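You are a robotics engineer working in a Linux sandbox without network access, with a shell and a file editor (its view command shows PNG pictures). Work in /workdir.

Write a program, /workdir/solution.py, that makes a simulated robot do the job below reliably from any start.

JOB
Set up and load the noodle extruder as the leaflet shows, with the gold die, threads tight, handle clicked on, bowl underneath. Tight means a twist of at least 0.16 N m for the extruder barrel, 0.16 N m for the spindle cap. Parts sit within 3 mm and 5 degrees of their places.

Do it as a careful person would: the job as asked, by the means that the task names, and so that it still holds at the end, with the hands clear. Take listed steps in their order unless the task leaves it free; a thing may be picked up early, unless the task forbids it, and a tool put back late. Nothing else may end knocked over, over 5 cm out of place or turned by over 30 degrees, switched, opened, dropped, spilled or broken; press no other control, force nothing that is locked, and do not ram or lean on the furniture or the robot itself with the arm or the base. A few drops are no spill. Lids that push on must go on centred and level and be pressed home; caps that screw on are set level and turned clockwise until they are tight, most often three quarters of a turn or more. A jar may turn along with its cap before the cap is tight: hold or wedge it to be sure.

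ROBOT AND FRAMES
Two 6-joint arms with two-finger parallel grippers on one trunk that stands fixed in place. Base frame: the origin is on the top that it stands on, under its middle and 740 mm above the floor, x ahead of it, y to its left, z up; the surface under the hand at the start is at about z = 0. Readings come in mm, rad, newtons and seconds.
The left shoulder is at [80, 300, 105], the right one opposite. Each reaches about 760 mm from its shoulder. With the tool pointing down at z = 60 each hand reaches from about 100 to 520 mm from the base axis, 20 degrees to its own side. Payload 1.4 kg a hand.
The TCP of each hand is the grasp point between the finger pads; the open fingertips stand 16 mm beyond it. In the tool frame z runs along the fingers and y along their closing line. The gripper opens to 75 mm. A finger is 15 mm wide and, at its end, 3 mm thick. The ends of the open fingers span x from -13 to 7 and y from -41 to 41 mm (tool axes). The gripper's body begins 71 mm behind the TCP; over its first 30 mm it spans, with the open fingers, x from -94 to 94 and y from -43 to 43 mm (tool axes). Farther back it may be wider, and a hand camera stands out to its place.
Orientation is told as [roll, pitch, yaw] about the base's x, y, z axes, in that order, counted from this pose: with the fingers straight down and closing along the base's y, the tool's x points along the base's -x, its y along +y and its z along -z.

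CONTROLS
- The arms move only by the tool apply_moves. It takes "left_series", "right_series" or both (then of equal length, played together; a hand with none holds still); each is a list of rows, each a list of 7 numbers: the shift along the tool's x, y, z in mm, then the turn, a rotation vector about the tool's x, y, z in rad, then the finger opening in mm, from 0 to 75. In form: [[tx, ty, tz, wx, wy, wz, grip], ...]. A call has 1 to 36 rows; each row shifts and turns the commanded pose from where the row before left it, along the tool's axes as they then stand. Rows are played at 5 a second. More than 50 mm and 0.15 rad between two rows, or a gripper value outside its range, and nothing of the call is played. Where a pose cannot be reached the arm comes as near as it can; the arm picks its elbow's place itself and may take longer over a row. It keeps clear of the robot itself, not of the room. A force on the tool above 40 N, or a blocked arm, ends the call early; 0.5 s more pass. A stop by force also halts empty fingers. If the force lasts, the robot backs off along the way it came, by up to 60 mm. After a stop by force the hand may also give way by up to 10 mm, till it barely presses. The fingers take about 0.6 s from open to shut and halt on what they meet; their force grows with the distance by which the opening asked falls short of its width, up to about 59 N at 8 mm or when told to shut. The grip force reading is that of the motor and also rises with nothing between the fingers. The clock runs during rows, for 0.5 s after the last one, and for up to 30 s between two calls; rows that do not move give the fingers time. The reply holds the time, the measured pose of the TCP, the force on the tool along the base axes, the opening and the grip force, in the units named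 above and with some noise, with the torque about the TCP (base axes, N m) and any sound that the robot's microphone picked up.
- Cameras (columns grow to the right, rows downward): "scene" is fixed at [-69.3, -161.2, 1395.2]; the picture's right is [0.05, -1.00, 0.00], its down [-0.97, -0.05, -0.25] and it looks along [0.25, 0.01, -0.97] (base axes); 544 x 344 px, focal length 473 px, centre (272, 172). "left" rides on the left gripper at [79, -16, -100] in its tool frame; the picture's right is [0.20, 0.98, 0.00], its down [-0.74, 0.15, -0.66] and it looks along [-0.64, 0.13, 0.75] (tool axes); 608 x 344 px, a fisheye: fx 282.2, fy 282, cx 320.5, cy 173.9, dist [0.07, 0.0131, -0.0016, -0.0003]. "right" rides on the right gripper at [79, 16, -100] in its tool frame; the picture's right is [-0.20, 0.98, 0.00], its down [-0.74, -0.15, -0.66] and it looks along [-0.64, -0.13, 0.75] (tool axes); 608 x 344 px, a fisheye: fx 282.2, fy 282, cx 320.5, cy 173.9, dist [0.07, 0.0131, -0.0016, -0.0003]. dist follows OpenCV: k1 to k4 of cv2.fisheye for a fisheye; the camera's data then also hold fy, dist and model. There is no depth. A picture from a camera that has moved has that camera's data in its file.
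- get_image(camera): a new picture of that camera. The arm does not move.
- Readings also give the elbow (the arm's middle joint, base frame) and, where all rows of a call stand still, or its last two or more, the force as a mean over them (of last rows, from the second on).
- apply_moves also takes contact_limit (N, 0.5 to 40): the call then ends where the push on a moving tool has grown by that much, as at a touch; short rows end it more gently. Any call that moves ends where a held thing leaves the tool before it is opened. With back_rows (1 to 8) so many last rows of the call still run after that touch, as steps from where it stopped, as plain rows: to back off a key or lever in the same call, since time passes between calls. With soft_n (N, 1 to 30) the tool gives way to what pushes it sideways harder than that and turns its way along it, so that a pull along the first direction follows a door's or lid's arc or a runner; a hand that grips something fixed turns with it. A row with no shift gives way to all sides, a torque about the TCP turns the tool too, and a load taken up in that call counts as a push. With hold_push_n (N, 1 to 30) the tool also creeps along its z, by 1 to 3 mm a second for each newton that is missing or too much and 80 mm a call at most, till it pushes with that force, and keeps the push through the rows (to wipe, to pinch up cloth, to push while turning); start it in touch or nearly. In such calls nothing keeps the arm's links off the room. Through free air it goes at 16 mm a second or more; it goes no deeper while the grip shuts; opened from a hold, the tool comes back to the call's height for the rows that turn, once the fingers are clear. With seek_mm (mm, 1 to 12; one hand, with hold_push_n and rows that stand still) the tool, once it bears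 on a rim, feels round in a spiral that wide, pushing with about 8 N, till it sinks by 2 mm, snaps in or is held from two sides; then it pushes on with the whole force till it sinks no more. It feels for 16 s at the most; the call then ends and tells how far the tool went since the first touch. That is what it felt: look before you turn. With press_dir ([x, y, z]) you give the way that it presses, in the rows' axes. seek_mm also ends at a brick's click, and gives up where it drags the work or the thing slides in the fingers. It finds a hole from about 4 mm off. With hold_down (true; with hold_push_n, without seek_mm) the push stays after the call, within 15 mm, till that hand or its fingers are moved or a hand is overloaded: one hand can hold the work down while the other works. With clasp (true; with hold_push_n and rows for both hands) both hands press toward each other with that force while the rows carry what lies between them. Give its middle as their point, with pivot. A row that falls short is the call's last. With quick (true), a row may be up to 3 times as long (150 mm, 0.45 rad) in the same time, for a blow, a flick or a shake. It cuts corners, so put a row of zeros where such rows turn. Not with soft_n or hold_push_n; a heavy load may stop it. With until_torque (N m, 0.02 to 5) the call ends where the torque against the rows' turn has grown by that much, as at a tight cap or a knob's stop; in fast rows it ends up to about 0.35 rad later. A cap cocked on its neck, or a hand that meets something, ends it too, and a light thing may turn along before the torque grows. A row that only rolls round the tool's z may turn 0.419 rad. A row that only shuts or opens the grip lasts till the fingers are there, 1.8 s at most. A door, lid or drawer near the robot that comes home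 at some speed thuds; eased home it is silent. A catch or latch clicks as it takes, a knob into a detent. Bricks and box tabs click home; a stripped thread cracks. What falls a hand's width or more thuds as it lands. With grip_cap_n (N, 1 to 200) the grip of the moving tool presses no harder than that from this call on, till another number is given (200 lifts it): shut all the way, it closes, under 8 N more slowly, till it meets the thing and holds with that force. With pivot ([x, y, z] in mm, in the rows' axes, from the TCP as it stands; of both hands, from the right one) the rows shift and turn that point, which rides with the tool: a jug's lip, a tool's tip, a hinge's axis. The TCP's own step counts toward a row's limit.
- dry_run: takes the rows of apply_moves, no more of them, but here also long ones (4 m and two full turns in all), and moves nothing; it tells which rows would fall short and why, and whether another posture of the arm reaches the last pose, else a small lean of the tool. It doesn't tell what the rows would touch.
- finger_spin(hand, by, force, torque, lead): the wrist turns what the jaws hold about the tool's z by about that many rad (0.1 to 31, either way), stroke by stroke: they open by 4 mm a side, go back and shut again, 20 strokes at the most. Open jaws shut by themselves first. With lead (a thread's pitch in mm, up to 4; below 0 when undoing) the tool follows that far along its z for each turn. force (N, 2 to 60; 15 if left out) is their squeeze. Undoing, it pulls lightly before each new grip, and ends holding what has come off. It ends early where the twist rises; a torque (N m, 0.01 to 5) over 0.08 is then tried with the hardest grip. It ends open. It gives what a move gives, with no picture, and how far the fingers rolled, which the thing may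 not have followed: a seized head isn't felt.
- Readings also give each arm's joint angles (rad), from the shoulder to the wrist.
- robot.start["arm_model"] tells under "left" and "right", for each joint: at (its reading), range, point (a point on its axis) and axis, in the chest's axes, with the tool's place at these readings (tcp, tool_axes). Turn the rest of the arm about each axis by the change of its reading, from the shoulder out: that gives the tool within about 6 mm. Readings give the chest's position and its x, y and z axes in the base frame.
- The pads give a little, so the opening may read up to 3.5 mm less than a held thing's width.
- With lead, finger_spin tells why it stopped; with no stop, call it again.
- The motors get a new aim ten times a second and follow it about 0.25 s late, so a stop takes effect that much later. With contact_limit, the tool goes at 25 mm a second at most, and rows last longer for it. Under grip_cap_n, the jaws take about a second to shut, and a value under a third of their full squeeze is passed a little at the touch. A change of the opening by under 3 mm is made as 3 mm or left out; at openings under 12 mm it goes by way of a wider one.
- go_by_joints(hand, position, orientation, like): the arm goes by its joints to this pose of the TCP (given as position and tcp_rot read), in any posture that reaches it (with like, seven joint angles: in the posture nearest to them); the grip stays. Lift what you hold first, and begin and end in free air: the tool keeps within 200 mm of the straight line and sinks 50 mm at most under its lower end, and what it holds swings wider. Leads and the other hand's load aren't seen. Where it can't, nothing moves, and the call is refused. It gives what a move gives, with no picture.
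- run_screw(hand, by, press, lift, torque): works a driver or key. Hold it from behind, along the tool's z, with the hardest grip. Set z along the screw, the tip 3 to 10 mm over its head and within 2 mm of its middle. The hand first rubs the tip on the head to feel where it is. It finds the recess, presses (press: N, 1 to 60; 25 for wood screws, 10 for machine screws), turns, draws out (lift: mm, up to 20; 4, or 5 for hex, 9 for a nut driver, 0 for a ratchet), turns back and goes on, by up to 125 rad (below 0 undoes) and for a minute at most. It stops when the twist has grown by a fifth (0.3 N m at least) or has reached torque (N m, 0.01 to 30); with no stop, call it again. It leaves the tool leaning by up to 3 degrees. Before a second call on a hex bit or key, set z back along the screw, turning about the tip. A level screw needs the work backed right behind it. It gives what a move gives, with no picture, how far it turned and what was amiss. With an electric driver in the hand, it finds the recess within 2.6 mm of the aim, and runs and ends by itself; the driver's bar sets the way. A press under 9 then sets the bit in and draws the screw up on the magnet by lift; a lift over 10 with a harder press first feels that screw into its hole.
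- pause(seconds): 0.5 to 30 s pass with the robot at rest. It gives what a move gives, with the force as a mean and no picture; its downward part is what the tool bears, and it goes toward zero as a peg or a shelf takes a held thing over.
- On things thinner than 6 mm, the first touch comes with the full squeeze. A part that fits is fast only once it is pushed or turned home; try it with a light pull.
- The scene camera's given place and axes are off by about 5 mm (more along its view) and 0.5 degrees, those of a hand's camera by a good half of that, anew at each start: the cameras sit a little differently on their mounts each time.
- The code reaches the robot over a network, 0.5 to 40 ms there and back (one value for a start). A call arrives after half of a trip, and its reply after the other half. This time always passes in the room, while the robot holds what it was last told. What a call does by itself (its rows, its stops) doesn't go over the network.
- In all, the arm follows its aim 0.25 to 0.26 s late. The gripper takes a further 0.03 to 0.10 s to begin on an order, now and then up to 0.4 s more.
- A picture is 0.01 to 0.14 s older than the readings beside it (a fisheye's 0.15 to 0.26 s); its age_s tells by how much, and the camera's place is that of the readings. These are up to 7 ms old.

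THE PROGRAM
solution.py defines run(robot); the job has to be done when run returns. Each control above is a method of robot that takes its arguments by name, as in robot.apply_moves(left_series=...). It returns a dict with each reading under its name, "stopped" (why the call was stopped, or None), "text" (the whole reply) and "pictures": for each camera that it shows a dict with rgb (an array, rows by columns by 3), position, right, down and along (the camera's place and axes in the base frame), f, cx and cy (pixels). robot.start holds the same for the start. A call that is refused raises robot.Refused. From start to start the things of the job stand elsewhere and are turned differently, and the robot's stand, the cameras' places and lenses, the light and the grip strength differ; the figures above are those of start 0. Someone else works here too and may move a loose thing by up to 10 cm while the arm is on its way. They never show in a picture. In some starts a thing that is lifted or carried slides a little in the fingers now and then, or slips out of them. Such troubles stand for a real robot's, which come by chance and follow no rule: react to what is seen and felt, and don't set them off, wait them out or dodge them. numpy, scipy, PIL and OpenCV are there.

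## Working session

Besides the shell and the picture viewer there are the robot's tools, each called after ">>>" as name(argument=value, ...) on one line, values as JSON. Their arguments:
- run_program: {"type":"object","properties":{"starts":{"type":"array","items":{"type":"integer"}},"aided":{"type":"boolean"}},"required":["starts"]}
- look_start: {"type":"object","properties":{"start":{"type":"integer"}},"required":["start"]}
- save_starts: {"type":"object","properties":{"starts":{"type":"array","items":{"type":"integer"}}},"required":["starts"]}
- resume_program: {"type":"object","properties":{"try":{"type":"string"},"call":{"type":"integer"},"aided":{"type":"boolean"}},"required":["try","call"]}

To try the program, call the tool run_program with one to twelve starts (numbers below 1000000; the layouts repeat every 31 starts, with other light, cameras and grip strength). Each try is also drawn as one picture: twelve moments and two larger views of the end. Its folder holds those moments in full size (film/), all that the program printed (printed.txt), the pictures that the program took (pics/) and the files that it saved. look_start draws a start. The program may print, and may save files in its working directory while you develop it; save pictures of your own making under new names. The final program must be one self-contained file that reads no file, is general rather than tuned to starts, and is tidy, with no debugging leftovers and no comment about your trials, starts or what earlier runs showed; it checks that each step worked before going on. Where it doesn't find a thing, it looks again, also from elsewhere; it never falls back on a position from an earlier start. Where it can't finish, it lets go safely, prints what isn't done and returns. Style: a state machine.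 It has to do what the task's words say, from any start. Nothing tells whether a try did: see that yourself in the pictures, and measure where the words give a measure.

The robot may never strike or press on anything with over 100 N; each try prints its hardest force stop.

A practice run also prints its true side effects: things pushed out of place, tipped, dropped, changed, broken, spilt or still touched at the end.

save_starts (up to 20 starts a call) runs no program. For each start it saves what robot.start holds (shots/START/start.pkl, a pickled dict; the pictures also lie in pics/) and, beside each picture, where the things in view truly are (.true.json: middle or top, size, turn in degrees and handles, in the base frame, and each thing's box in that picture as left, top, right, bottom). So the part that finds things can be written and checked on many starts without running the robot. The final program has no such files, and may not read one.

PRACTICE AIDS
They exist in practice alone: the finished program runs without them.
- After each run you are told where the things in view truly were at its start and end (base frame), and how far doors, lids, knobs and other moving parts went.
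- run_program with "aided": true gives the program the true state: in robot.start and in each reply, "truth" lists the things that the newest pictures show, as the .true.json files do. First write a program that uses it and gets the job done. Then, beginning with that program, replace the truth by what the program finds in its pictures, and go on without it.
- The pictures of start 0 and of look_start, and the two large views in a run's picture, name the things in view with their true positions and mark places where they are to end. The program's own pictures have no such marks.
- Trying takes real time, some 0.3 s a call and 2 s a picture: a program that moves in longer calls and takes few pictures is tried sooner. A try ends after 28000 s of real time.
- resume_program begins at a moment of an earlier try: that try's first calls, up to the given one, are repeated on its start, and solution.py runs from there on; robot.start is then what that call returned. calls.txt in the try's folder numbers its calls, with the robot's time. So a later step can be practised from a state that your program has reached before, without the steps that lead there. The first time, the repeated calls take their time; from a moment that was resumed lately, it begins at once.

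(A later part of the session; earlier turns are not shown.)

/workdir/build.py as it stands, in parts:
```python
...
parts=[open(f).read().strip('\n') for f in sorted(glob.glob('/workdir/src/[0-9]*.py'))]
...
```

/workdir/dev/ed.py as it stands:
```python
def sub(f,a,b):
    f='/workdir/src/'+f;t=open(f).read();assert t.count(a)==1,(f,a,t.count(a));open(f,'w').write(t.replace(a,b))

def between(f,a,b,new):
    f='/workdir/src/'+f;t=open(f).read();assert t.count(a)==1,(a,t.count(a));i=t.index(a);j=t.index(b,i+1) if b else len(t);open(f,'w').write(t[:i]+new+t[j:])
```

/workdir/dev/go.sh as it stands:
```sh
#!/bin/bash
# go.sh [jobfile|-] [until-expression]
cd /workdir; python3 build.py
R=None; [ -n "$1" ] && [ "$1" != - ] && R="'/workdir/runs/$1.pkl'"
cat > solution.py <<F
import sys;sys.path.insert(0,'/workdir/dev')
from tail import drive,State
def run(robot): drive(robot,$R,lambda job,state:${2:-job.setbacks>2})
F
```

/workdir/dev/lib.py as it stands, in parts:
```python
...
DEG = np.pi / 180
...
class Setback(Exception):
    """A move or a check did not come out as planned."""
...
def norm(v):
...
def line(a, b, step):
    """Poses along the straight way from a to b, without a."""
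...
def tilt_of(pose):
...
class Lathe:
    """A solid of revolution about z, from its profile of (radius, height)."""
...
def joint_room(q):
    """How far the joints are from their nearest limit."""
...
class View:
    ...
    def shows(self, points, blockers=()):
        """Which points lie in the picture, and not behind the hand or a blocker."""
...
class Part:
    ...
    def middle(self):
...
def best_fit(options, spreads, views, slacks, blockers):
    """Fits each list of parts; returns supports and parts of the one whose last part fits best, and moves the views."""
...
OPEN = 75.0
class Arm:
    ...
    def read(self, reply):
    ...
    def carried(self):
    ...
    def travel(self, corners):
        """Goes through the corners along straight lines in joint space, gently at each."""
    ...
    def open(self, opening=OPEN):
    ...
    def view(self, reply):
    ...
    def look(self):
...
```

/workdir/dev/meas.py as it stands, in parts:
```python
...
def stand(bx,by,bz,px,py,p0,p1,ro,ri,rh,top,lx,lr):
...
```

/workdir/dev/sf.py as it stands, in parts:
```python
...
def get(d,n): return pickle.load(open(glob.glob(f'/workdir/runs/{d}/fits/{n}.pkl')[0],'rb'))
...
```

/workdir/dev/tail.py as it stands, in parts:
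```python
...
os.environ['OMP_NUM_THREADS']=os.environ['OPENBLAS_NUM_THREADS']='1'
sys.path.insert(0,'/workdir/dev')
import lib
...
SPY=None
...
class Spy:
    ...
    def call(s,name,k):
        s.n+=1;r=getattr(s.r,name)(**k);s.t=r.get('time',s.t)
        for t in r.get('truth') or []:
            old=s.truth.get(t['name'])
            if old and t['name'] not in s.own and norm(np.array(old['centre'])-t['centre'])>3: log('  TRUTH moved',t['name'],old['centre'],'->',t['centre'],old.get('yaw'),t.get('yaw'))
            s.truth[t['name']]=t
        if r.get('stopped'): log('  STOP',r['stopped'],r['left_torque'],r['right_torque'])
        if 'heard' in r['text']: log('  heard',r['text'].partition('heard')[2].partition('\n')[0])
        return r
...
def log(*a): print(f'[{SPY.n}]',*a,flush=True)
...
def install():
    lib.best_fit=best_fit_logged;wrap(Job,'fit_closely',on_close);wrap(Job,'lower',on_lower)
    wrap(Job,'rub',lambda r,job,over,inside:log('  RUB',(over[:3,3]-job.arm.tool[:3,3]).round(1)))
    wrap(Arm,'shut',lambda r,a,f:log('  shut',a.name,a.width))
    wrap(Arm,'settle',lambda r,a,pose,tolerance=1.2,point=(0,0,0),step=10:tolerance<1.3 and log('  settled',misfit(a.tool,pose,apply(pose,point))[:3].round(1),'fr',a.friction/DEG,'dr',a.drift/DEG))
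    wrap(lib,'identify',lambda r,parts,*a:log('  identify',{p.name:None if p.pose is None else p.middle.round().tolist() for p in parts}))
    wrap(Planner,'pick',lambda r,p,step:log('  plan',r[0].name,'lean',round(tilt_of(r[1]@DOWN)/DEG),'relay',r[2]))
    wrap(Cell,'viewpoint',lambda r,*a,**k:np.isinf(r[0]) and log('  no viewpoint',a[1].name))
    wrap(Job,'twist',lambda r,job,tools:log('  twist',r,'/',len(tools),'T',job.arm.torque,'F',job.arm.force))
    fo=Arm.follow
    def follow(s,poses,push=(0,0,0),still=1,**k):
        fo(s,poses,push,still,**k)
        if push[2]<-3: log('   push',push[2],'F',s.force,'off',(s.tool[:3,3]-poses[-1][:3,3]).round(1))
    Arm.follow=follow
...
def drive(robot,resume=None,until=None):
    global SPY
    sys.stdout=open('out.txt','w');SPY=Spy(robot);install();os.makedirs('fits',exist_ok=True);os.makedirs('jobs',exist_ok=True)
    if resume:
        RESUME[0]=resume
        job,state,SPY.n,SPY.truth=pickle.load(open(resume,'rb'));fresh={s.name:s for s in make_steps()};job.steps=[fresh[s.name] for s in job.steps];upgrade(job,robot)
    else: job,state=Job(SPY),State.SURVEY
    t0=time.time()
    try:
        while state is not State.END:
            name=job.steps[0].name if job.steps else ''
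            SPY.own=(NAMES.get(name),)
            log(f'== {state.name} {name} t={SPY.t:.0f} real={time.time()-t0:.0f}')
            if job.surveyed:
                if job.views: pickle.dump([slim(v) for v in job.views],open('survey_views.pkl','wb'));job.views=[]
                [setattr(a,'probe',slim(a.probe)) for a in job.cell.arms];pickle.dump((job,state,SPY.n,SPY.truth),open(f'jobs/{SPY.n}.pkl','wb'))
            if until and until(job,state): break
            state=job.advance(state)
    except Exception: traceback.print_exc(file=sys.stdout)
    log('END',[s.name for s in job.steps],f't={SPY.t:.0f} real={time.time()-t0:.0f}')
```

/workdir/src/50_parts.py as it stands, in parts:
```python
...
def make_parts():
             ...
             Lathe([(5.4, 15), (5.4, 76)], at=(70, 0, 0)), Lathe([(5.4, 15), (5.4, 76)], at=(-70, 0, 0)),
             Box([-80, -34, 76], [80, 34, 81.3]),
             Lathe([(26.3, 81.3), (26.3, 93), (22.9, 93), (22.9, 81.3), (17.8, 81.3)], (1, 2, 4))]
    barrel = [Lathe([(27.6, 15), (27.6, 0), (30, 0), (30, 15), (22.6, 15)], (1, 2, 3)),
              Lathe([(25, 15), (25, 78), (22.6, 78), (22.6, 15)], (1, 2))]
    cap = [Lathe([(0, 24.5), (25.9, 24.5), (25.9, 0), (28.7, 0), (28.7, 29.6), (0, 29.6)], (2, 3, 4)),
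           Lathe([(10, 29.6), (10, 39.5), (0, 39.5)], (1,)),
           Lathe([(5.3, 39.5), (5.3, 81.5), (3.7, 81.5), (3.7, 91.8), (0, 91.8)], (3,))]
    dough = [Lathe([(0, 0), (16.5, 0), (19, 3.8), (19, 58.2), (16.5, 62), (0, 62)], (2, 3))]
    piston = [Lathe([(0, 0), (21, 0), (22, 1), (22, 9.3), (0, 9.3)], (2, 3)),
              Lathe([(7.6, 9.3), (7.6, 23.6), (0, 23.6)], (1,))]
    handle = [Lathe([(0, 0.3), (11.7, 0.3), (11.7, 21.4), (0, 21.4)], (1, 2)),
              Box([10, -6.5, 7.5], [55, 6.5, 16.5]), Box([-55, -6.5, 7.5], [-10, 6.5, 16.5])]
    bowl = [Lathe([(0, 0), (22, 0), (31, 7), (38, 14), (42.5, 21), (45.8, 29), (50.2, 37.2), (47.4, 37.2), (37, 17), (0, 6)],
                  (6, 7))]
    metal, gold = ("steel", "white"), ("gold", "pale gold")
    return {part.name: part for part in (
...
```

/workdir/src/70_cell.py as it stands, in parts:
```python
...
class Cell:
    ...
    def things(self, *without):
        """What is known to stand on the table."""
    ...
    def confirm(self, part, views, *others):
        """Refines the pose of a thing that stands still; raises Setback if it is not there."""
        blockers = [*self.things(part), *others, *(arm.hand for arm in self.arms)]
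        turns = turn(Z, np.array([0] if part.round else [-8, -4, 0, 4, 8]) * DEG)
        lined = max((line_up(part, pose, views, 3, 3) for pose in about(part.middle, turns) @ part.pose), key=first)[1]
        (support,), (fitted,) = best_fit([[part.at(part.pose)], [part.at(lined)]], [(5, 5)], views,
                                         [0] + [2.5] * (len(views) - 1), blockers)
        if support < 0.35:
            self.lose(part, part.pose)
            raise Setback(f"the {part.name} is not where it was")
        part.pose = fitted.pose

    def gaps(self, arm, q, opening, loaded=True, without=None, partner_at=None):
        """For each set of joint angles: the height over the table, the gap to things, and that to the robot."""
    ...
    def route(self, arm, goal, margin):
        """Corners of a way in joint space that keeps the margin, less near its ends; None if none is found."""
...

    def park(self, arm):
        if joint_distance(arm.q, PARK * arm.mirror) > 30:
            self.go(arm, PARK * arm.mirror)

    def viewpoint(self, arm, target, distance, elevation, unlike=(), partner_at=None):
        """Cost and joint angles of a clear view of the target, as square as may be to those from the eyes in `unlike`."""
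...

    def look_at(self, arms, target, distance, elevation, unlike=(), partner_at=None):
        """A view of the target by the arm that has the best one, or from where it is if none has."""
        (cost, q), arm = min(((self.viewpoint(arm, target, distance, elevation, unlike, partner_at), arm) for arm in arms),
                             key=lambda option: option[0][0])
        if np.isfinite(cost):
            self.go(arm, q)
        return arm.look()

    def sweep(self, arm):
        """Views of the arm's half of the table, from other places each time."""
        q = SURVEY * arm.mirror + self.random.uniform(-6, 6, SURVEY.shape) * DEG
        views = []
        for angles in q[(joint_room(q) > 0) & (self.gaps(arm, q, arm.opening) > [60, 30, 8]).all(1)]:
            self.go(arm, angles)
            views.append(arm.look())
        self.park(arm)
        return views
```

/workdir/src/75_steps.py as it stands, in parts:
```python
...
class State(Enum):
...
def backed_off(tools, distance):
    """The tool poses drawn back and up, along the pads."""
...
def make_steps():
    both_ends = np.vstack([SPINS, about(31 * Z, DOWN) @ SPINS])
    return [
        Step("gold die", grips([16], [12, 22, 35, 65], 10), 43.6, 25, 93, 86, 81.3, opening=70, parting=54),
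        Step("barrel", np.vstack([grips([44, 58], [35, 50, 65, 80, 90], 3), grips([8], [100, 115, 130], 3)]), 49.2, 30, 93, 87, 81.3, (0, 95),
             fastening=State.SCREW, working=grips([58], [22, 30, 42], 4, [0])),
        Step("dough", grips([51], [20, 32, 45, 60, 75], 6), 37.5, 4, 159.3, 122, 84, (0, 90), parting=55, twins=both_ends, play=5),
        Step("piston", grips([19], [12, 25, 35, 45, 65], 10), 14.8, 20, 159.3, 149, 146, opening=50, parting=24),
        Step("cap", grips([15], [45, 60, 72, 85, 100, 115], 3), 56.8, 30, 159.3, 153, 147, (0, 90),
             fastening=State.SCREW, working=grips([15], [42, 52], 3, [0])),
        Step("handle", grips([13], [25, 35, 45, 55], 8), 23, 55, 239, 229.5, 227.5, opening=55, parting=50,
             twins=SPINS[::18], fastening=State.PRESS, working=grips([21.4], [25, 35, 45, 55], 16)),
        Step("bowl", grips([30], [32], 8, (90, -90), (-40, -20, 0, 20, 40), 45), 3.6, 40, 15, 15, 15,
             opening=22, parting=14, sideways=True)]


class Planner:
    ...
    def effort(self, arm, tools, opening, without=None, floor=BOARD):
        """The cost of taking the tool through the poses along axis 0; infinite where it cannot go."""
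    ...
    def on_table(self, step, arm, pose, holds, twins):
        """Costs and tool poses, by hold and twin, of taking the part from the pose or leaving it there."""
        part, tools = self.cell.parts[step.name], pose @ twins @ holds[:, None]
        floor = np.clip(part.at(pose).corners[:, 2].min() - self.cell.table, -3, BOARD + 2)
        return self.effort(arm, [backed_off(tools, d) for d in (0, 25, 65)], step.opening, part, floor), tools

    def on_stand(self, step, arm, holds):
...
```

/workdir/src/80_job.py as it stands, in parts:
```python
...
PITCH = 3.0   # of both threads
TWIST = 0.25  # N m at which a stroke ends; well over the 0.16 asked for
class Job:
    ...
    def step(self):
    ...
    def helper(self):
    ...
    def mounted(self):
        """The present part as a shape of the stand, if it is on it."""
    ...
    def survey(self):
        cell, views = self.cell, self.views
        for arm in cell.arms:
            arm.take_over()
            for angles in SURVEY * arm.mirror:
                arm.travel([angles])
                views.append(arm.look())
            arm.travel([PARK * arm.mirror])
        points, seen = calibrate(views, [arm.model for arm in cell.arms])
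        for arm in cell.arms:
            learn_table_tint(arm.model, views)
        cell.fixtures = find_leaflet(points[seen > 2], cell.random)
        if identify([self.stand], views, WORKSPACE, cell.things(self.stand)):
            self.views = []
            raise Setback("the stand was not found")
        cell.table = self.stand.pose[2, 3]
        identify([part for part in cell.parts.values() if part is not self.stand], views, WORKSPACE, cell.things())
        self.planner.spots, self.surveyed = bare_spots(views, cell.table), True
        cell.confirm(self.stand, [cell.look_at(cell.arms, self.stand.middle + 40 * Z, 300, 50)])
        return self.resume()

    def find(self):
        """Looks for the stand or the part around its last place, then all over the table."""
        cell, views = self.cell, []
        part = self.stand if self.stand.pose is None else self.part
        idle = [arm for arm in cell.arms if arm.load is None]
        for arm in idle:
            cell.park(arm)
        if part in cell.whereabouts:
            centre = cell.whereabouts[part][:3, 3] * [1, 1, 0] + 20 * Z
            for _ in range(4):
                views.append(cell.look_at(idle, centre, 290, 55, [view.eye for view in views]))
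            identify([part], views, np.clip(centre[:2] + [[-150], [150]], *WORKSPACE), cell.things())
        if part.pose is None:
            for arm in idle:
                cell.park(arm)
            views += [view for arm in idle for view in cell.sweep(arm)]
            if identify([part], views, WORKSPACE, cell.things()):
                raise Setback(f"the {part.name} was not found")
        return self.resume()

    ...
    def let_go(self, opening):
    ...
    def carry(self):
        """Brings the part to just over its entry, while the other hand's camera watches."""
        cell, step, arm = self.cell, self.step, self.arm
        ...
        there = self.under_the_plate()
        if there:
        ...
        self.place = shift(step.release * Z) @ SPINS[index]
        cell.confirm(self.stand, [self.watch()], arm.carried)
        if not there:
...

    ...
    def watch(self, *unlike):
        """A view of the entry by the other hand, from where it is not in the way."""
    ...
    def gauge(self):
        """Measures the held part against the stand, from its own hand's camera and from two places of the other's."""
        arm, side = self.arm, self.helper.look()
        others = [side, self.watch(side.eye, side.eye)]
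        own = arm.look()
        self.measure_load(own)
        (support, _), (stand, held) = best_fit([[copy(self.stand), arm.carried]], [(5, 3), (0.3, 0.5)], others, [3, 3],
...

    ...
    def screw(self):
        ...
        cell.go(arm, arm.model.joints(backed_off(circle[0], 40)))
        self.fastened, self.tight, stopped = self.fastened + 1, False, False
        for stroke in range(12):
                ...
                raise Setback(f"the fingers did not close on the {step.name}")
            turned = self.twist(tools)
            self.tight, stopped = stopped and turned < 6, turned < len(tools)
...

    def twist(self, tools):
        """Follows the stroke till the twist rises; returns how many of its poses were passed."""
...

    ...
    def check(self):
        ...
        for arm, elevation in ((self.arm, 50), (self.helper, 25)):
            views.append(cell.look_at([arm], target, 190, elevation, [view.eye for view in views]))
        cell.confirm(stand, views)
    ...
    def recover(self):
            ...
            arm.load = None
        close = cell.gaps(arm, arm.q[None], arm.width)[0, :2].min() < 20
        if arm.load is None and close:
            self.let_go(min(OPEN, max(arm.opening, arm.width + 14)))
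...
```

View /workdir/view/a.png

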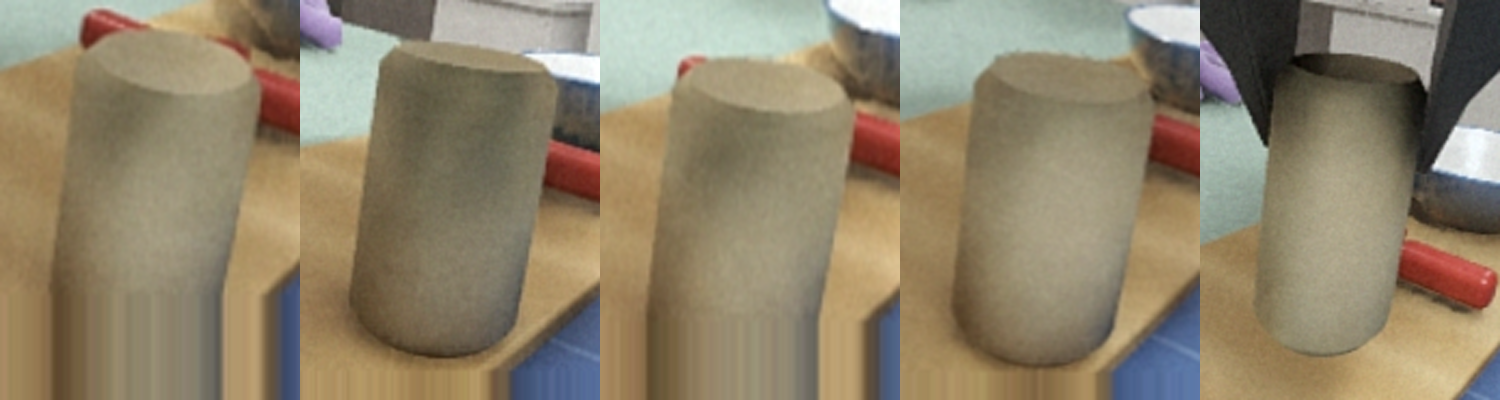

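```bash
cd /workdir; cat runs/017_start0/out.txt runs/017_start0/printed.txt 2>/dev/null | grep -o "^[0-9]* [a-z]* . t[0-9]*\| w [0-9.]* [0-9.]*" | paste - - | head -24 | tr '\n' ';'; python3 - <<'E'
import sys;sys.path.insert(0,'dev')
from sf import *
def dough(r,c,e,H): return [Lathe([(0,0),(r-c,0),(r,e),(r,H-e),(r-c,H),(0,H)],(1,4))]
for r,c,e,H in [(19,2.5,3.8,62),(19,2,2,62),(19,2.5,2.5,62),(19,3,3,62),(19,3,4,62),(19,2,3,62),(18.5,2,3,62),(19.5,3,3,62),(17.5,2.5,3,62),(16.5,2.5,3,62)]:
    out=[]
    for n in (25,26,27,28,29):
        P,V,B=get('031_start33',n);p=replace(P[0],shapes=dough(r,c,e,H));s,(q,)=best_fit([[p]],[(5,5)],V,[0],[]);out.append(f'{s[0]:.2f} {q.middle.round(1)} {tilt_of(q.pose)/DEG:.1f}')
    print(r,c,e,H,*out)
E
```

```text
1 mv l t230	 w 74.8 0.0;2 mv l t234	 w 74.8 0.0;3 mv r t236	 w 75.0 0.0;4 mv r t238	 w 75.0 0.1;6 mv r t239	 w 75.0 0.1;7 fine r t240	 w 75.0 0.1;8 fine r t241	 w 75.0 0.1;9 fine r t242	 w 75.0 0.1;10 fine r t242	 w 75.0 0.0;11 fine r t243	 w 75.0 0.0;12 mv r t246	 w 33.6 3.1;13 mv r t248	 w 30.6 5.2;15 mv r t250	 w 30.6 5.5;17 mv r t252	 w 30.6 5.5;18 mv r t252	 w 30.6 5.2;19 fine r t253	 w 30.6 5.8;20 fine r t254	 w 30.6 6.1;21 fine r t255	 w 30.6 5.5;22 fine r t255	 w 30.6 5.8;23 fine r t256	 w 30.6 6.0;25 mv r t258	 w 30.6 5.5;27 mv r t260	 w 59.6 0.0;29 mv r t261	 w 59.6 0.1;31 mv r t262	 w 44.4 0.0;19 2.5 3.8 62 0.74 [ 262.2 -215.2   40.5] 1.0 0.79 [ 263.1 -215.3   39.8] 0.8 0.57 [ 262.8 -214.5   40.2] 5.2 0.50 [ 263.9 -215.9   40.8] 5.9 0.38 [ 261.4 -215.2   89.5] 9.8
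19 2 2 62 0.68 [ 262.3 -215.4   40.2] 1.7 0.72 [ 263.4 -215.8   39.7] 0.9 0.70 [ 262.8 -214.5   39.6] 2.2 0.44 [ 264.  -215.9   41. ] 7.2 0.39 [ 261.8 -215.7   89.4] 9.6
19 2.5 2.5 62 0.73 [ 262.2 -215.3   40.4] 1.0 0.77 [ 263.1 -215.3   39.8] 0.7 0.54 [ 262.8 -214.5   40.3] 5.6 0.44 [ 263.8 -215.3   41.3] 7.8 0.39 [ 261.5 -215.3   89.4] 9.7
19 3 3 62 0.75 [ 262.1 -214.9   40.8] 0.7 0.81 [ 262.8 -214.8   39.9] 0.6 0.56 [ 262.8 -214.4   40.5] 6.2 0.49 [ 263.6 -215.    41.2] 6.4 0.37 [ 261.5 -215.3   89.4] 9.8
19 3 4 62 0.75 [ 262.  -214.9   40.9] 0.7 0.81 [ 262.7 -214.7   39.9] 0.6 0.59 [ 262.8 -214.5   40.3] 5.2 0.55 [ 263.6 -215.1   41. ] 5.2 0.41 [ 262.5 -216.8   87.9] 15.6
19 2 3 62 0.68 [ 262.3 -215.4   40.1] 1.7 0.73 [ 263.4 -215.8   39.7] 0.9 0.69 [ 262.9 -214.6   39.6] 2.2 0.49 [ 264.2 -216.6   40.5] 6.1 0.39 [ 261.7 -215.7   89.4] 9.6
18.5 2 3 62 0.69 [ 260.4 -211.7   41.9] 1.6 0.60 [ 262.9 -214.8   39.9] 0.8 0.54 [ 260.9 -210.9   41.5] 4.9 0.45 [ 263.1 -215.    41.9] 9.9 0.40 [ 262.1 -215.4   89.4] 9.5
19.5 3 3 62 0.75 [ 264.  -218.7   39. ] 0.7 0.68 [ 263.6 -216.4   39.4] 1.1 0.53 [ 264.7 -218.1   39.2] 6.6 0.49 [ 264.5 -216.2   40.5] 6.1 0.38 [ 261.6 -216.5   88.3] 14.0
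17.5 2.5 3 62 0.75 [ 256.4 -204.    45.8] 0.7 0.45 [ 261.9 -212.1   40.5] 1.0 0.47 [ 257.5 -204.3   45.4] 11.9 0.44 [ 260.6 -211.4   44.4] 15.2 0.39 [ 262.4 -214.1   89.5] 9.8
16.5 2.5 3 62 0.70 [ 252.6 -196.8   49.3] 0.6 0.39 [ 260.9 -211.1   40.7] 1.5 0.32 [ 257.9 -204.9   44.3] 5.5 0.43 [ 259.3 -210.8   44.8] 15.4 0.38 [ 264.5 -214.9   88.8] 9.0
```

```bash
cd /workdir; cat > /tmp/e1.py <<'E'
import sys;sys.path.insert(0,'/workdir/dev')
from ed import *
sub('50_parts.py','dough = [Lathe([(0, 0), (16.5, 0), (19, 3.8), (19, 58.2), (16.5, 62), (0, 62)], (2, 3))]','dough = [Lathe([(0, 0), (16, 0), (19, 3.5), (19, 58.5), (16, 62), (0, 62)], (1, 4))]')
sub('75_steps.py','37.5, 4, 159.3','34, 2, 159.3')
sub('75_steps.py','''        return self.effort(arm, [backed_off(tools, d) for d in (0, 25, 65)], step.opening, part, floor), tools
''','''        cost = self.effort(arm, [backed_off(tools, d) for d in (0, 25, 65)], step.opening, part, floor)
        return cost + max(0, -arm.side * pose[1, 3]) / 150, tools
''')
between('70_cell.py','    def look_at','    def sweep','''    def look_at(self, arms, target, distance, elevation, unlike=(), partner_at=None):
        """A view of the target by the arm that has the best one, in a list that is empty if none has."""
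        for _ in range(3):
            options = [(*self.viewpoint(arm, target, distance, elevation, unlike, partner_at), arm) for arm in arms]
            cost, q, arm = min(options, key=first)
            corners = self.way(arm, q) if np.isfinite(cost) else None
            if corners is not None:
                arm.travel(corners)
                return [arm.look()]
        return []

''')
between('70_cell.py','    def go(','    def park','''    def way(self, arm, goal):
        """The route with as wide a berth as there is."""
        routes = (self.route(arm, goal, margin) for margin in (70, 40, 20, 12) if joint_room(goal) > 0)
        return next((corners for corners in routes if corners is not None), None)

    def go(self, arm, goal):
        corners = self.way(arm, goal)
        if corners is None:
            raise Setback(f"no free way for the {arm.name} arm")
        arm.travel(corners)

''')
sub('70_cell.py','''        blockers = [*self.things(part), *others''','''        if not views:
            return
        blockers = [*self.things(part), *others''')
J='80_job.py'
sub(J,"[cell.look_at(cell.arms, self.stand.middle + 40 * Z, 300, 50)]","cell.look_at(cell.arms, self.stand.middle + 40 * Z, 300, 50)")
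sub(J,"views.append(cell.look_at(idle, centre, 290, 55, [view.eye for view in views]))","views += cell.look_at(idle, centre, 290, 55, [view.eye for view in views])")
sub(J,"cell.confirm(self.stand, [self.watch()], arm.carried)","cell.confirm(self.stand, self.watch(), arm.carried)")
sub(J,'''        arm, side = self.arm, self.helper.look()
        others = [side, self.watch(side.eye, side.eye)]
''','''        arm, side = self.arm, self.helper.look()
        others = [side] if side.shows(arm.carried.middle[None]).all() and norm(side.eye - arm.carried.middle) < 400 else self.watch()
        others += self.watch(*[view.eye for view in others] * 2)
''')
sub(J,"views.append(cell.look_at([arm], target, 190, elevation, [view.eye for view in views]))","views += cell.look_at([arm], target, 190, elevation, [view.eye for view in views])")
between(J,'            turned = self.twist(tools)','    def twist','''            if snug:
                turned, self.tight = self.tighten(tools)
                snug = turned < len(tools)
            else:
                turned = self.twist(tools)
                snug = turned < len(tools)
            self.mounted.pose[2, 3] = max(step.seat, self.mounted.pose[2, 3] - PITCH * turned * 5 / 360)
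            arm.open()
            if self.tight:
                self.let_go(OPEN)
                return State.CHECK
            arm.follow([*tools[turned - 1:0:-2], tools[0]])
        raise Setback(f"the {step.name} does not get tight")

    def tighten(self, tools):
        """Turns on in small steps till the twist is high; returns how many poses were passed, and whether it is."""
        arm, readings = self.arm, [0, 0]
        for count, (a, b) in enumerate(zip(tools, tools[1:]), 2):
            for pose in line(a, b, 15):
                arm.follow([pose], still=0)
                readings.append(arm.torque[2])
                if min(readings[-2:]) > 0.3 or min(readings[-4:]) > TWIST:
                    return count, True
            if count > 8:
                return count, False

''')
sub(J,"self.tight, stopped = self.fastened + 1, False, False","self.tight, snug = self.fastened + 1, False, False")
sub(J,'''        close = cell.gaps(arm, arm.q[None], arm.width)[0, :2].min() < 20
''','''        close = self.stand.pose is not None and cell.gaps(arm, arm.q[None], arm.width)[0, :2].min() < 20
''')
E
python3 /tmp/e1.py
python3 - <<'E'
t=open('/workdir/dev/tail.py').read()
t=t.replace("        if push[2]<-3:","        if sys._getframe(1).f_code.co_name=='tighten': print(s.torque[2],end=' ')\n        if push[2]<-3:")
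t=t.replace("        if r.get('stopped')","        s.grip=(r.get('left_grip_force'),r.get('right_grip_force'))\n        if r.get('stopped')").replace("log('  shut',a.name,a.width)","log('  shut',a.name,a.width,SPY.grip)")
t=t.replace("job.steps=[fresh[s.name] for s in job.steps];","job.steps=[fresh[s.name] for s in job.steps];[setattr(job.cell.parts[k],'shapes',p.shapes) for k,p in make_parts().items() if k!='stand'];")
t=t.replace(",'fr',a.friction/DEG,'dr',a.drift/DEG","")
open('/workdir/dev/tail.py','w').write(t)
E
dev/go.sh 031_start33/jobs/326
```

```text
(no output)
```

>>> resume_program(try="031_start33", call=326, aided=true)

```text
start 33: the program ran to its end; ended at 1717 s after 562 calls; force stops 0; side effects: nx bowl is still touched; picture: runs/032_start33/film.png
truly, at the start (base frame, mm): noodle extruder stand middle [293.0, 13.0, 47.0], turned -86.0 degrees; round hole die middle [336.0, 371.0, 19.0], turned 93.0 degrees; buckwheat dough roll middle [255.0, -199.0, 39.0], turned 100.0 degrees; extruder piston middle [356.0, -120.0, 18.0], turned -76.0 degrees; blue noodle bowl middle [295.0, -397.0, 26.0], turned -90.0 degrees; extruder barrel middle [320.0, 172.0, 36.0], turned 74.0 degrees; spindle cap middle [389.0, 294.0, 29.0], turned 171.0 degrees; spindle handle middle [300.0, -301.0, 19.0], turned -90.0 degrees; dough board middle [300.0, -295.0, 4.0], turned -90.0 degrees; extruder parts board middle [296.0, 301.0, 4.0], turned -88.0 degrees; slotted die middle [281.0, 429.0, 19.0], turned -88.0 degrees; purple towel middle [641.0, -440.0, 23.0], its own corners [[645.0, -359.0, 3.0], [530.0, -457.0, 9.0], [741.0, -499.0, 3.0], [609.0, -366.0, 48.0]], 27% lying open; noodle extruder leaflet middle [530.0, -16.0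, 133.0], turned -84.0 degrees
truly, at the end (base frame, mm): noodle extruder stand middle [293.0, 13.0, 47.0], turned -86.0 degrees; blue noodle bowl middle [297.0, -399.0, 82.0], turned -86.0 degrees; extruder barrel middle [298.0, 13.0, 120.0], turned 141.0 degrees; spindle cap middle [298.0, 13.0, 193.0], turned 91.0 degrees; spindle handle middle [298.0, 13.0, 239.0], turned -79.0 degrees; dough board middle [300.0, -295.0, 4.0], turned -90.0 degrees; extruder parts board middle [296.0, 301.0, 4.0], turned -88.0 degrees; noodle extruder leaflet middle [530.0, -16.0, 133.0], turned -84.0 degrees; purple towel middle [641.0, -440.0, 23.0], its own corners [[645.0, -359.0, 3.0], [530.0, -457.0, 9.0], [741.0, -499.0, 3.0], [609.0, -366.0, 48.0]], 27% lying open
```

```bash
cd /workdir; cut -c1-220 runs/032_start33/out.txt | tail -150
```

```text
[524]   fit#33 n2 cap 0.54 d[ 0.6  0.4 -2.1] r0.7
[527]   fit#34 n2 cap 0.64 d[-0.5  0.7  2.3] r1.3
[528]   settled [-0.4  0.7  0.9]
[530]   shut left 57.1 (29.5, 0.1)
[533]   fit#35 n1 cap 0.55 d[-0.5  1.2  1.8] r0.6
[533] == CARRY cap t=1062 real=421
[536]   fit#36 n2 stand 0.66 d[0.4 0.2 0.9] r0.2
[546]   fit#37 n1 cap 0.72 d[ 0.2 -0.4  0.4] r2.9
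[546]   fit#38 n1 stand 0.64 d[-0.5 -2.3  0.4] r0.2 cap 0.55 d[ 0.   0.1 -0. ] r0.3
[546]   CLOSE#39 cap c [ -3.4  -0.1 242.8] tilt 2.7 true c [ -3.7  -0.7 240.5] tilt 2 eyes [-109  -34  142] [  98 -168  236] [222  77 231]
[549] == SEAT cap t=1099 real=488
[557]   fit#40 n1 cap 0.70 d[-0.2  0.4 -0.7] r0.7
[557]   fit#41 n1 stand 0.60 d[ 1.2 -0.3  0.1] r0.3 cap 0.59 d[-0.   0.1  0. ] r0.3
[557]   CLOSE#42 cap c [  1.   -0.4 212.8] tilt 0.8 true c [  0.3  -1.  211.5] tilt 1 eyes [-100  -33  108] [222  75 226] [  94 -204  266]
[564]   settled [-0.5  0.1 -0.2]
[575]   lower 11.1/16.3 off [-0.3 -1. ] F [-2.7  2.3  2.1]
[578] == CHECK cap t=1131 real=548
[586]   fit#43 n2 stand 0.72 d[-4.6 -1.4  0.3] r0.3
[586]   fit#44 n3 stand 0.75 d[ 0.  -0.2 -0.4] r0.1 cap 0.64 d[ 0.3 -0.2 -0.2] r0.2
[586]   CLOSE#45 cap c [  0.4   0.5 198.9] tilt 0.2 true c [  0.3  -0.  198.5] tilt 0 eyes [-108  -83  360] [145  80 303]
[586] == SCREW cap t=1152 real=569
[592]   fit#46 n2 stand 0.51 d[2.3 8.7 3.3] r2.2
[598]   settled [ 0.5  0.4 -0.1]
[600]   shut right 57.8 (0.1, 16.6)
[601]   twist 27 / 27 T [ 0.13 -0.02  0.08] F [ 0.5 -3.5 -1.5]
[605]   fit#47 n2 stand 0.62 d[ 0.7 -3.1 -0.2] r1.4
[607]   settled [-0.1 -0.9  0.1]
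[609]   shut right 57.8 (0.0, 17.5)
[610]   twist 27 / 27 T [-0.07  0.06  0.02] F [ 0.5 -3.  -0.5]
[614]   fit#48 n2 stand 0.65 d[ 1.2 -2.2  0.1] r1.5
[616]   settled [ 0.5  0.2 -0.3]
[618]   shut right 57.5 (0.0, 16.7)
[619]   twist 27 / 27 T [0.09 0.05 0.  ] F [ 0.4 -3.8  0.6]
[623]   fit#49 n2 stand 0.62 d[ 0.4 -0.9  0.3] r0.2
[625]   settled [ 0.7  0.  -0.6]
[627]   shut right 56.8 (0.1, 17.3)
[628]   twist 27 / 27 T [0.16 0.07 0.06] F [ 0.6 -4.  -0.4]
[632]   fit#50 n2 stand 0.64 d[0.1 0.9 0.7] r0.2
[633]   settled [ 0.1  0.8 -0.1]
[635]   shut right 57.5 (0.1, 17.8)
[636]   twist 27 / 27 T [0.03 0.02 0.05] F [ 0.2 -3.8  0. ]
[640]   fit#51 n2 stand 0.63 d[ 0.1 -0.5 -0.5] r0.2
[641]   settled [-0.1  0.5 -0.2]
[643]   shut right 57.8 (0.1, 17.0)
[644]   STOP stopped in row 14 (right hand): the torque grew by the amount asked; the commanded pose is now the measured one [0.04, 0.05, 0.0] [-0.05, -0.05, -0.31]
[645]   twist 13 / 27 T [-0.05 -0.1  -0.06] F [-0.1  0.2  0. ]
[649]   fit#52 n2 stand 0.63 d[-1.   0.5 -0.2] r0.3
[653]   settled [ 0.   0.8 -0.1]
[655]   shut right 57.8 (0.0, 17.6)
0.18 0.15 0.19 0.38 0.38 [664] == CHECK cap t=1310 real=810
[671]   fit#53 n2 stand 0.71 d[-1.9  0.8 -2.7] r0.5
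[671]   fit#54 n3 stand 0.72 d[-0.2  0.2 -1.3] r0.4 cap 0.65 d[-0.  -0.3  0.6] r0.2
[671]   CLOSE#55 cap c [  1.9   0.2 195.1] tilt 0.4 true c [  0.3  -0.  192.5] tilt 0 eyes [119  44 358] [-169  -67  311]
[671] == SCREW cap t=1330 real=829
[677]   fit#56 n2 stand 0.60 d[0.7 1.9 2.6] r0.6
[678]   settled [ 0.6 -0.2  0.8]
[680]   shut right 57.8 (0.0, 17.6)
[681]   STOP stopped in row 3 (right hand): the torque grew by the amount asked; the commanded pose is now the measured one [-0.03, 0.02, -0.03] [-0.12, -0.01, -0.34]
[682]   twist 1 / 27 T [ 0.07 -0.09 -0.12] F [-4.7 -0.3 -0.3]
[686]   fit#57 n2 stand 0.60 d[1.4 0.  0.4] r0.5
[687]   settled [-0.3  0.9 -0. ]
[689]   shut right 57.8 (0.1, 16.7)
0.32 0.29 0.15 0.08 0.18 0.29 0.42 0.43 [701] == CHECK cap t=1378 real=890
[707]   fit#58 n2 stand 0.69 d[-0.6 -1.4 -2.1] r0.8
[707]   fit#59 n3 stand 0.72 d[-0.1  0.5 -0.5] r0.4 cap 0.63 d[-0.1  0.8 -0.5] r0.2
[707]   CLOSE#60 cap c [ -0.1  -0.3 194.3] tilt 0.5 true c [  0.3  -0.  192.5] tilt 0 eyes [157 -37 339] [-170   -5  301]
[707] == PICK handle t=1392 real=904
[707]   plan right lean 25 relay True
[712]   fit#61 n2 handle 0.74 d[ 0.5 -0.3  0.2] r1.8
[715]   fit#62 n2 handle 0.66 d[-1.6  0.7  0.2] r0.8
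[716]   settled [-0.1  0.6 -0.7]
[718]   shut right 22.8 (0.1, 59.0)
[721]   fit#63 n1 handle 0.72 d[-0.2  0.2  1.6] r0.4
[721] == SET_DOWN handle t=1421 real=931
[736]   lower 14.6/25.0 off [-1.4 -1.4] F [  1.4 -12.1  36.3]
[739] == PICK handle t=1448 real=969
[739]   plan right lean 45 relay False
[743]   fit#64 n2 handle 0.69 d[0.3 4.8 3.6] r0.6
[749]   fit#65 n2 handle 0.70 d[ 1.1 -2.7  1.2] r0.4
[752]   settled [ 0.9 -0.4 -0.2]
[754]   shut right 22.8 (0.0, 59.1)
[757]   fit#66 n1 handle 0.45 d[-0.5  0.4  0.1] r2.3
[757]   fit#67 n7 handle 0.45 d[-0.4  0.4  0.2] r2.5
[757] == CARRY handle t=1469 real=993
[760]   fit#68 n2 stand 0.64 d[-1.2 -5.9 -0.1] r0.3
[769]   fit#69 n1 handle 0.51 d[ 1.5  0.8 -0.2] r1.9
[769]   fit#70 n7 handle 0.51 d[ 1.8  0.8 -0.3] r2.0
[769]   fit#71 n1 stand 0.67 d[2.9 0.9 1.6] r0.4 handle 0.42 d[-0. -0. -0.] r0.2
[769]   CLOSE#72 handle c [  5.6  -1.1 283.5] tilt 1.9 true c [  7.3  -0.5 281.5] tilt 2 eyes [  15 -137  303] [-192 -131  344] [-261  106  328]
[772] == SEAT handle t=1502 real=1050
[780]   fit#73 n1 handle 0.49 d[ 0.3 -0.3 -0.3] r1.0
[780]   fit#74 n7 handle 0.49 d[ 0.5 -0.3 -0.4] r1.1
[780]   fit#75 n1 stand 0.60 d[-0.2 -0.  -2. ] r0.8 handle 0.28 d[-0.  0. -0.] r0.1
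[780]   CLOSE#76 handle c [  2.2   2.6 259.2] tilt 1.2 true c [  3.3  -0.2 255.5] tilt 4 eyes [  12 -133  278] [-262  107  330] [ -97 -245  329]
[787]   settled [-0.1 -0.1 -0.2]
[795]   fit#77 n1 handle 0.47 d[ 0.2 -0.2 -0.1] r0.3
[795]   fit#78 n7 handle 0.47 d[ 0.1 -0.2 -0.1] r0.3
[795]   fit#79 n1 stand 0.64 d[ 0.8  1.6 -2.4] r0.4 handle 0.29 d[ 0. -0.  0.] r0.6
[795]   CLOSE#80 handle c [ -0.   -0.2 259.6] tilt 1.7 true c [  1.1  -3.1 253.5] tilt 5 eyes [  10 -137  277] [-100 -249  331] [-229  148  374]
[798]   settled [0.4 0.3 0.3]
[809]   lower 11.9/19.5 off [1.3 0.1] F [-0.2  2.8  6.6]
[810]    push -4.0 F [1.1 2.5 6.8] off [-0.1  0.   0.3]
[811]    push -7.0 F [0.  1.7 6.7] off [-0.2 -0.1 -0.8]
[812]    push -10.0 F [1.3 1.8 9.7] off [-0.6 -0.1 -2. ]
[813]    push -13.0 F [ 0.7 -2.7  5.8] off [-2.  -0.4 -3.5]
[814]    push -16.0 F [-1.1 -0.3 13.1] off [-1.  -1.8 -4.1]
[815]    push -19.0 F [ 1.5  1.  17.8] off [-2.7 -1.8 -6.4]
[816]    push -9.5 F [-0.7 -0.8  5.7] off [-0.7 -0.2 -2.3]
[819] == CHECK handle t=1561 real=1159
[826]   fit#81 n2 stand 0.69 d[0.3 2.1 2.5] r0.4
[826]   fit#82 n3 stand 0.73 d[ 0.   0.1 -0.1] r0.0 handle 0.61 d[-0.  -0.   0.3] r2.3
[826]   CLOSE#83 handle c [ -0.   -0.1 240.9] tilt 1.4 true c [  0.3  -0.  239.5] tilt 0 eyes [150  -5 396] [-161  -91  347]
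[826] == PRESS handle t=1577 real=1175
[829]   shut right 0.0 (0.0, 14.7)
[832]   fit#84 n2 stand 0.56 d[-1.2  0.7  3.4] r0.7
[836]   settled [-0.4 -0.4  0.2]
[844]   lower 6.0/14.0 off [3.9 4.6] F [-2.3 -1.5  0.3]
[845]    push -4.0 F [0.3 0.5 4.1] off [-0.2  0.9 -0.8]
[846]    push -7.0 F [-1.  -0.5  3.9] off [-1.7  0.3 -0.3]
[847]    push -10.0 F [ 0.8  3.  13.3] off [ 0.9  1.6 -2.6]
[848]    push -13.0 F [-0.7 -1.   9.9] off [-2.2  1.8 -4. ]
[849]   heard : snap
[849]    push -16.0 F [ 0.  -1.4 12.5] off [-5.9  0.8 -4.9]
[850]    push -8.0 F [1.1 1.2 9.7] off [-2.7  1.9 -2. ]
[854] == CHECK handle t=1619 real=1225
[860]   fit#85 n2 stand 0.71 d[-0.1 -0.2 -4.1] r0.8
[860]   fit#86 n3 stand 0.75 d[-0.1 -0.3  0.5] r0.1 handle 0.68 d[-0.1  0.3 -0.4] r1.4
[860]   CLOSE#87 handle c [ -0.1  -0.3 239.8] tilt 0.5 true c [  0.3  -0.  238.5] tilt 0 eyes [151 -13 392] [-117  -78  396]
[860] == PICK bowl t=1636 real=1241
[860]   plan right lean 49 relay False
[866]   fit#88 n2 bowl 0.73 d[-0.4 -2.   2.2] r0.3
[870]   fit#89 n2 bowl 0.63 d[-0.4  0.8  0.3] r0.5
[871]   settled [0.7 0.7 0.5]
[873]   shut right 4.8 (0.0, 35.8)
[876]   fit#90 n1 bowl 0.14 d[-0.4 -2.2 -0.8] r1.3
[876]   fit#91 n7 bowl 0.36 d[-7.3  1.4  1.1] r13.8
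[876] == CARRY bowl t=1670 real=1275
[879]   fit#92 n2 stand 0.63 d[-2.  -4.1  1.4] r0.4
CARRY: no free way for the right arm
[879] == RECOVER bowl t=1676 real=1295
[880] == CARRY bowl t=1686 real=1307
[883]   fit#93 n2 stand 0.66 d[-0.4 -1.   0.6] r0.1
CARRY: no free way for the right arm
[883] == RECOVER bowl t=1693 real=1326
[884] == CARRY bowl t=1702 real=1339
[887]   fit#94 n2 stand 0.63 d[ 1.5 -0.6 -0.3] r0.1
CARRY: no free way for the right arm
[887] == RECOVER bowl t=1708 real=1357
[888] == CARRY bowl t=1717 real=1369
[888] END ['bowl'] t=1717 real=1369
```

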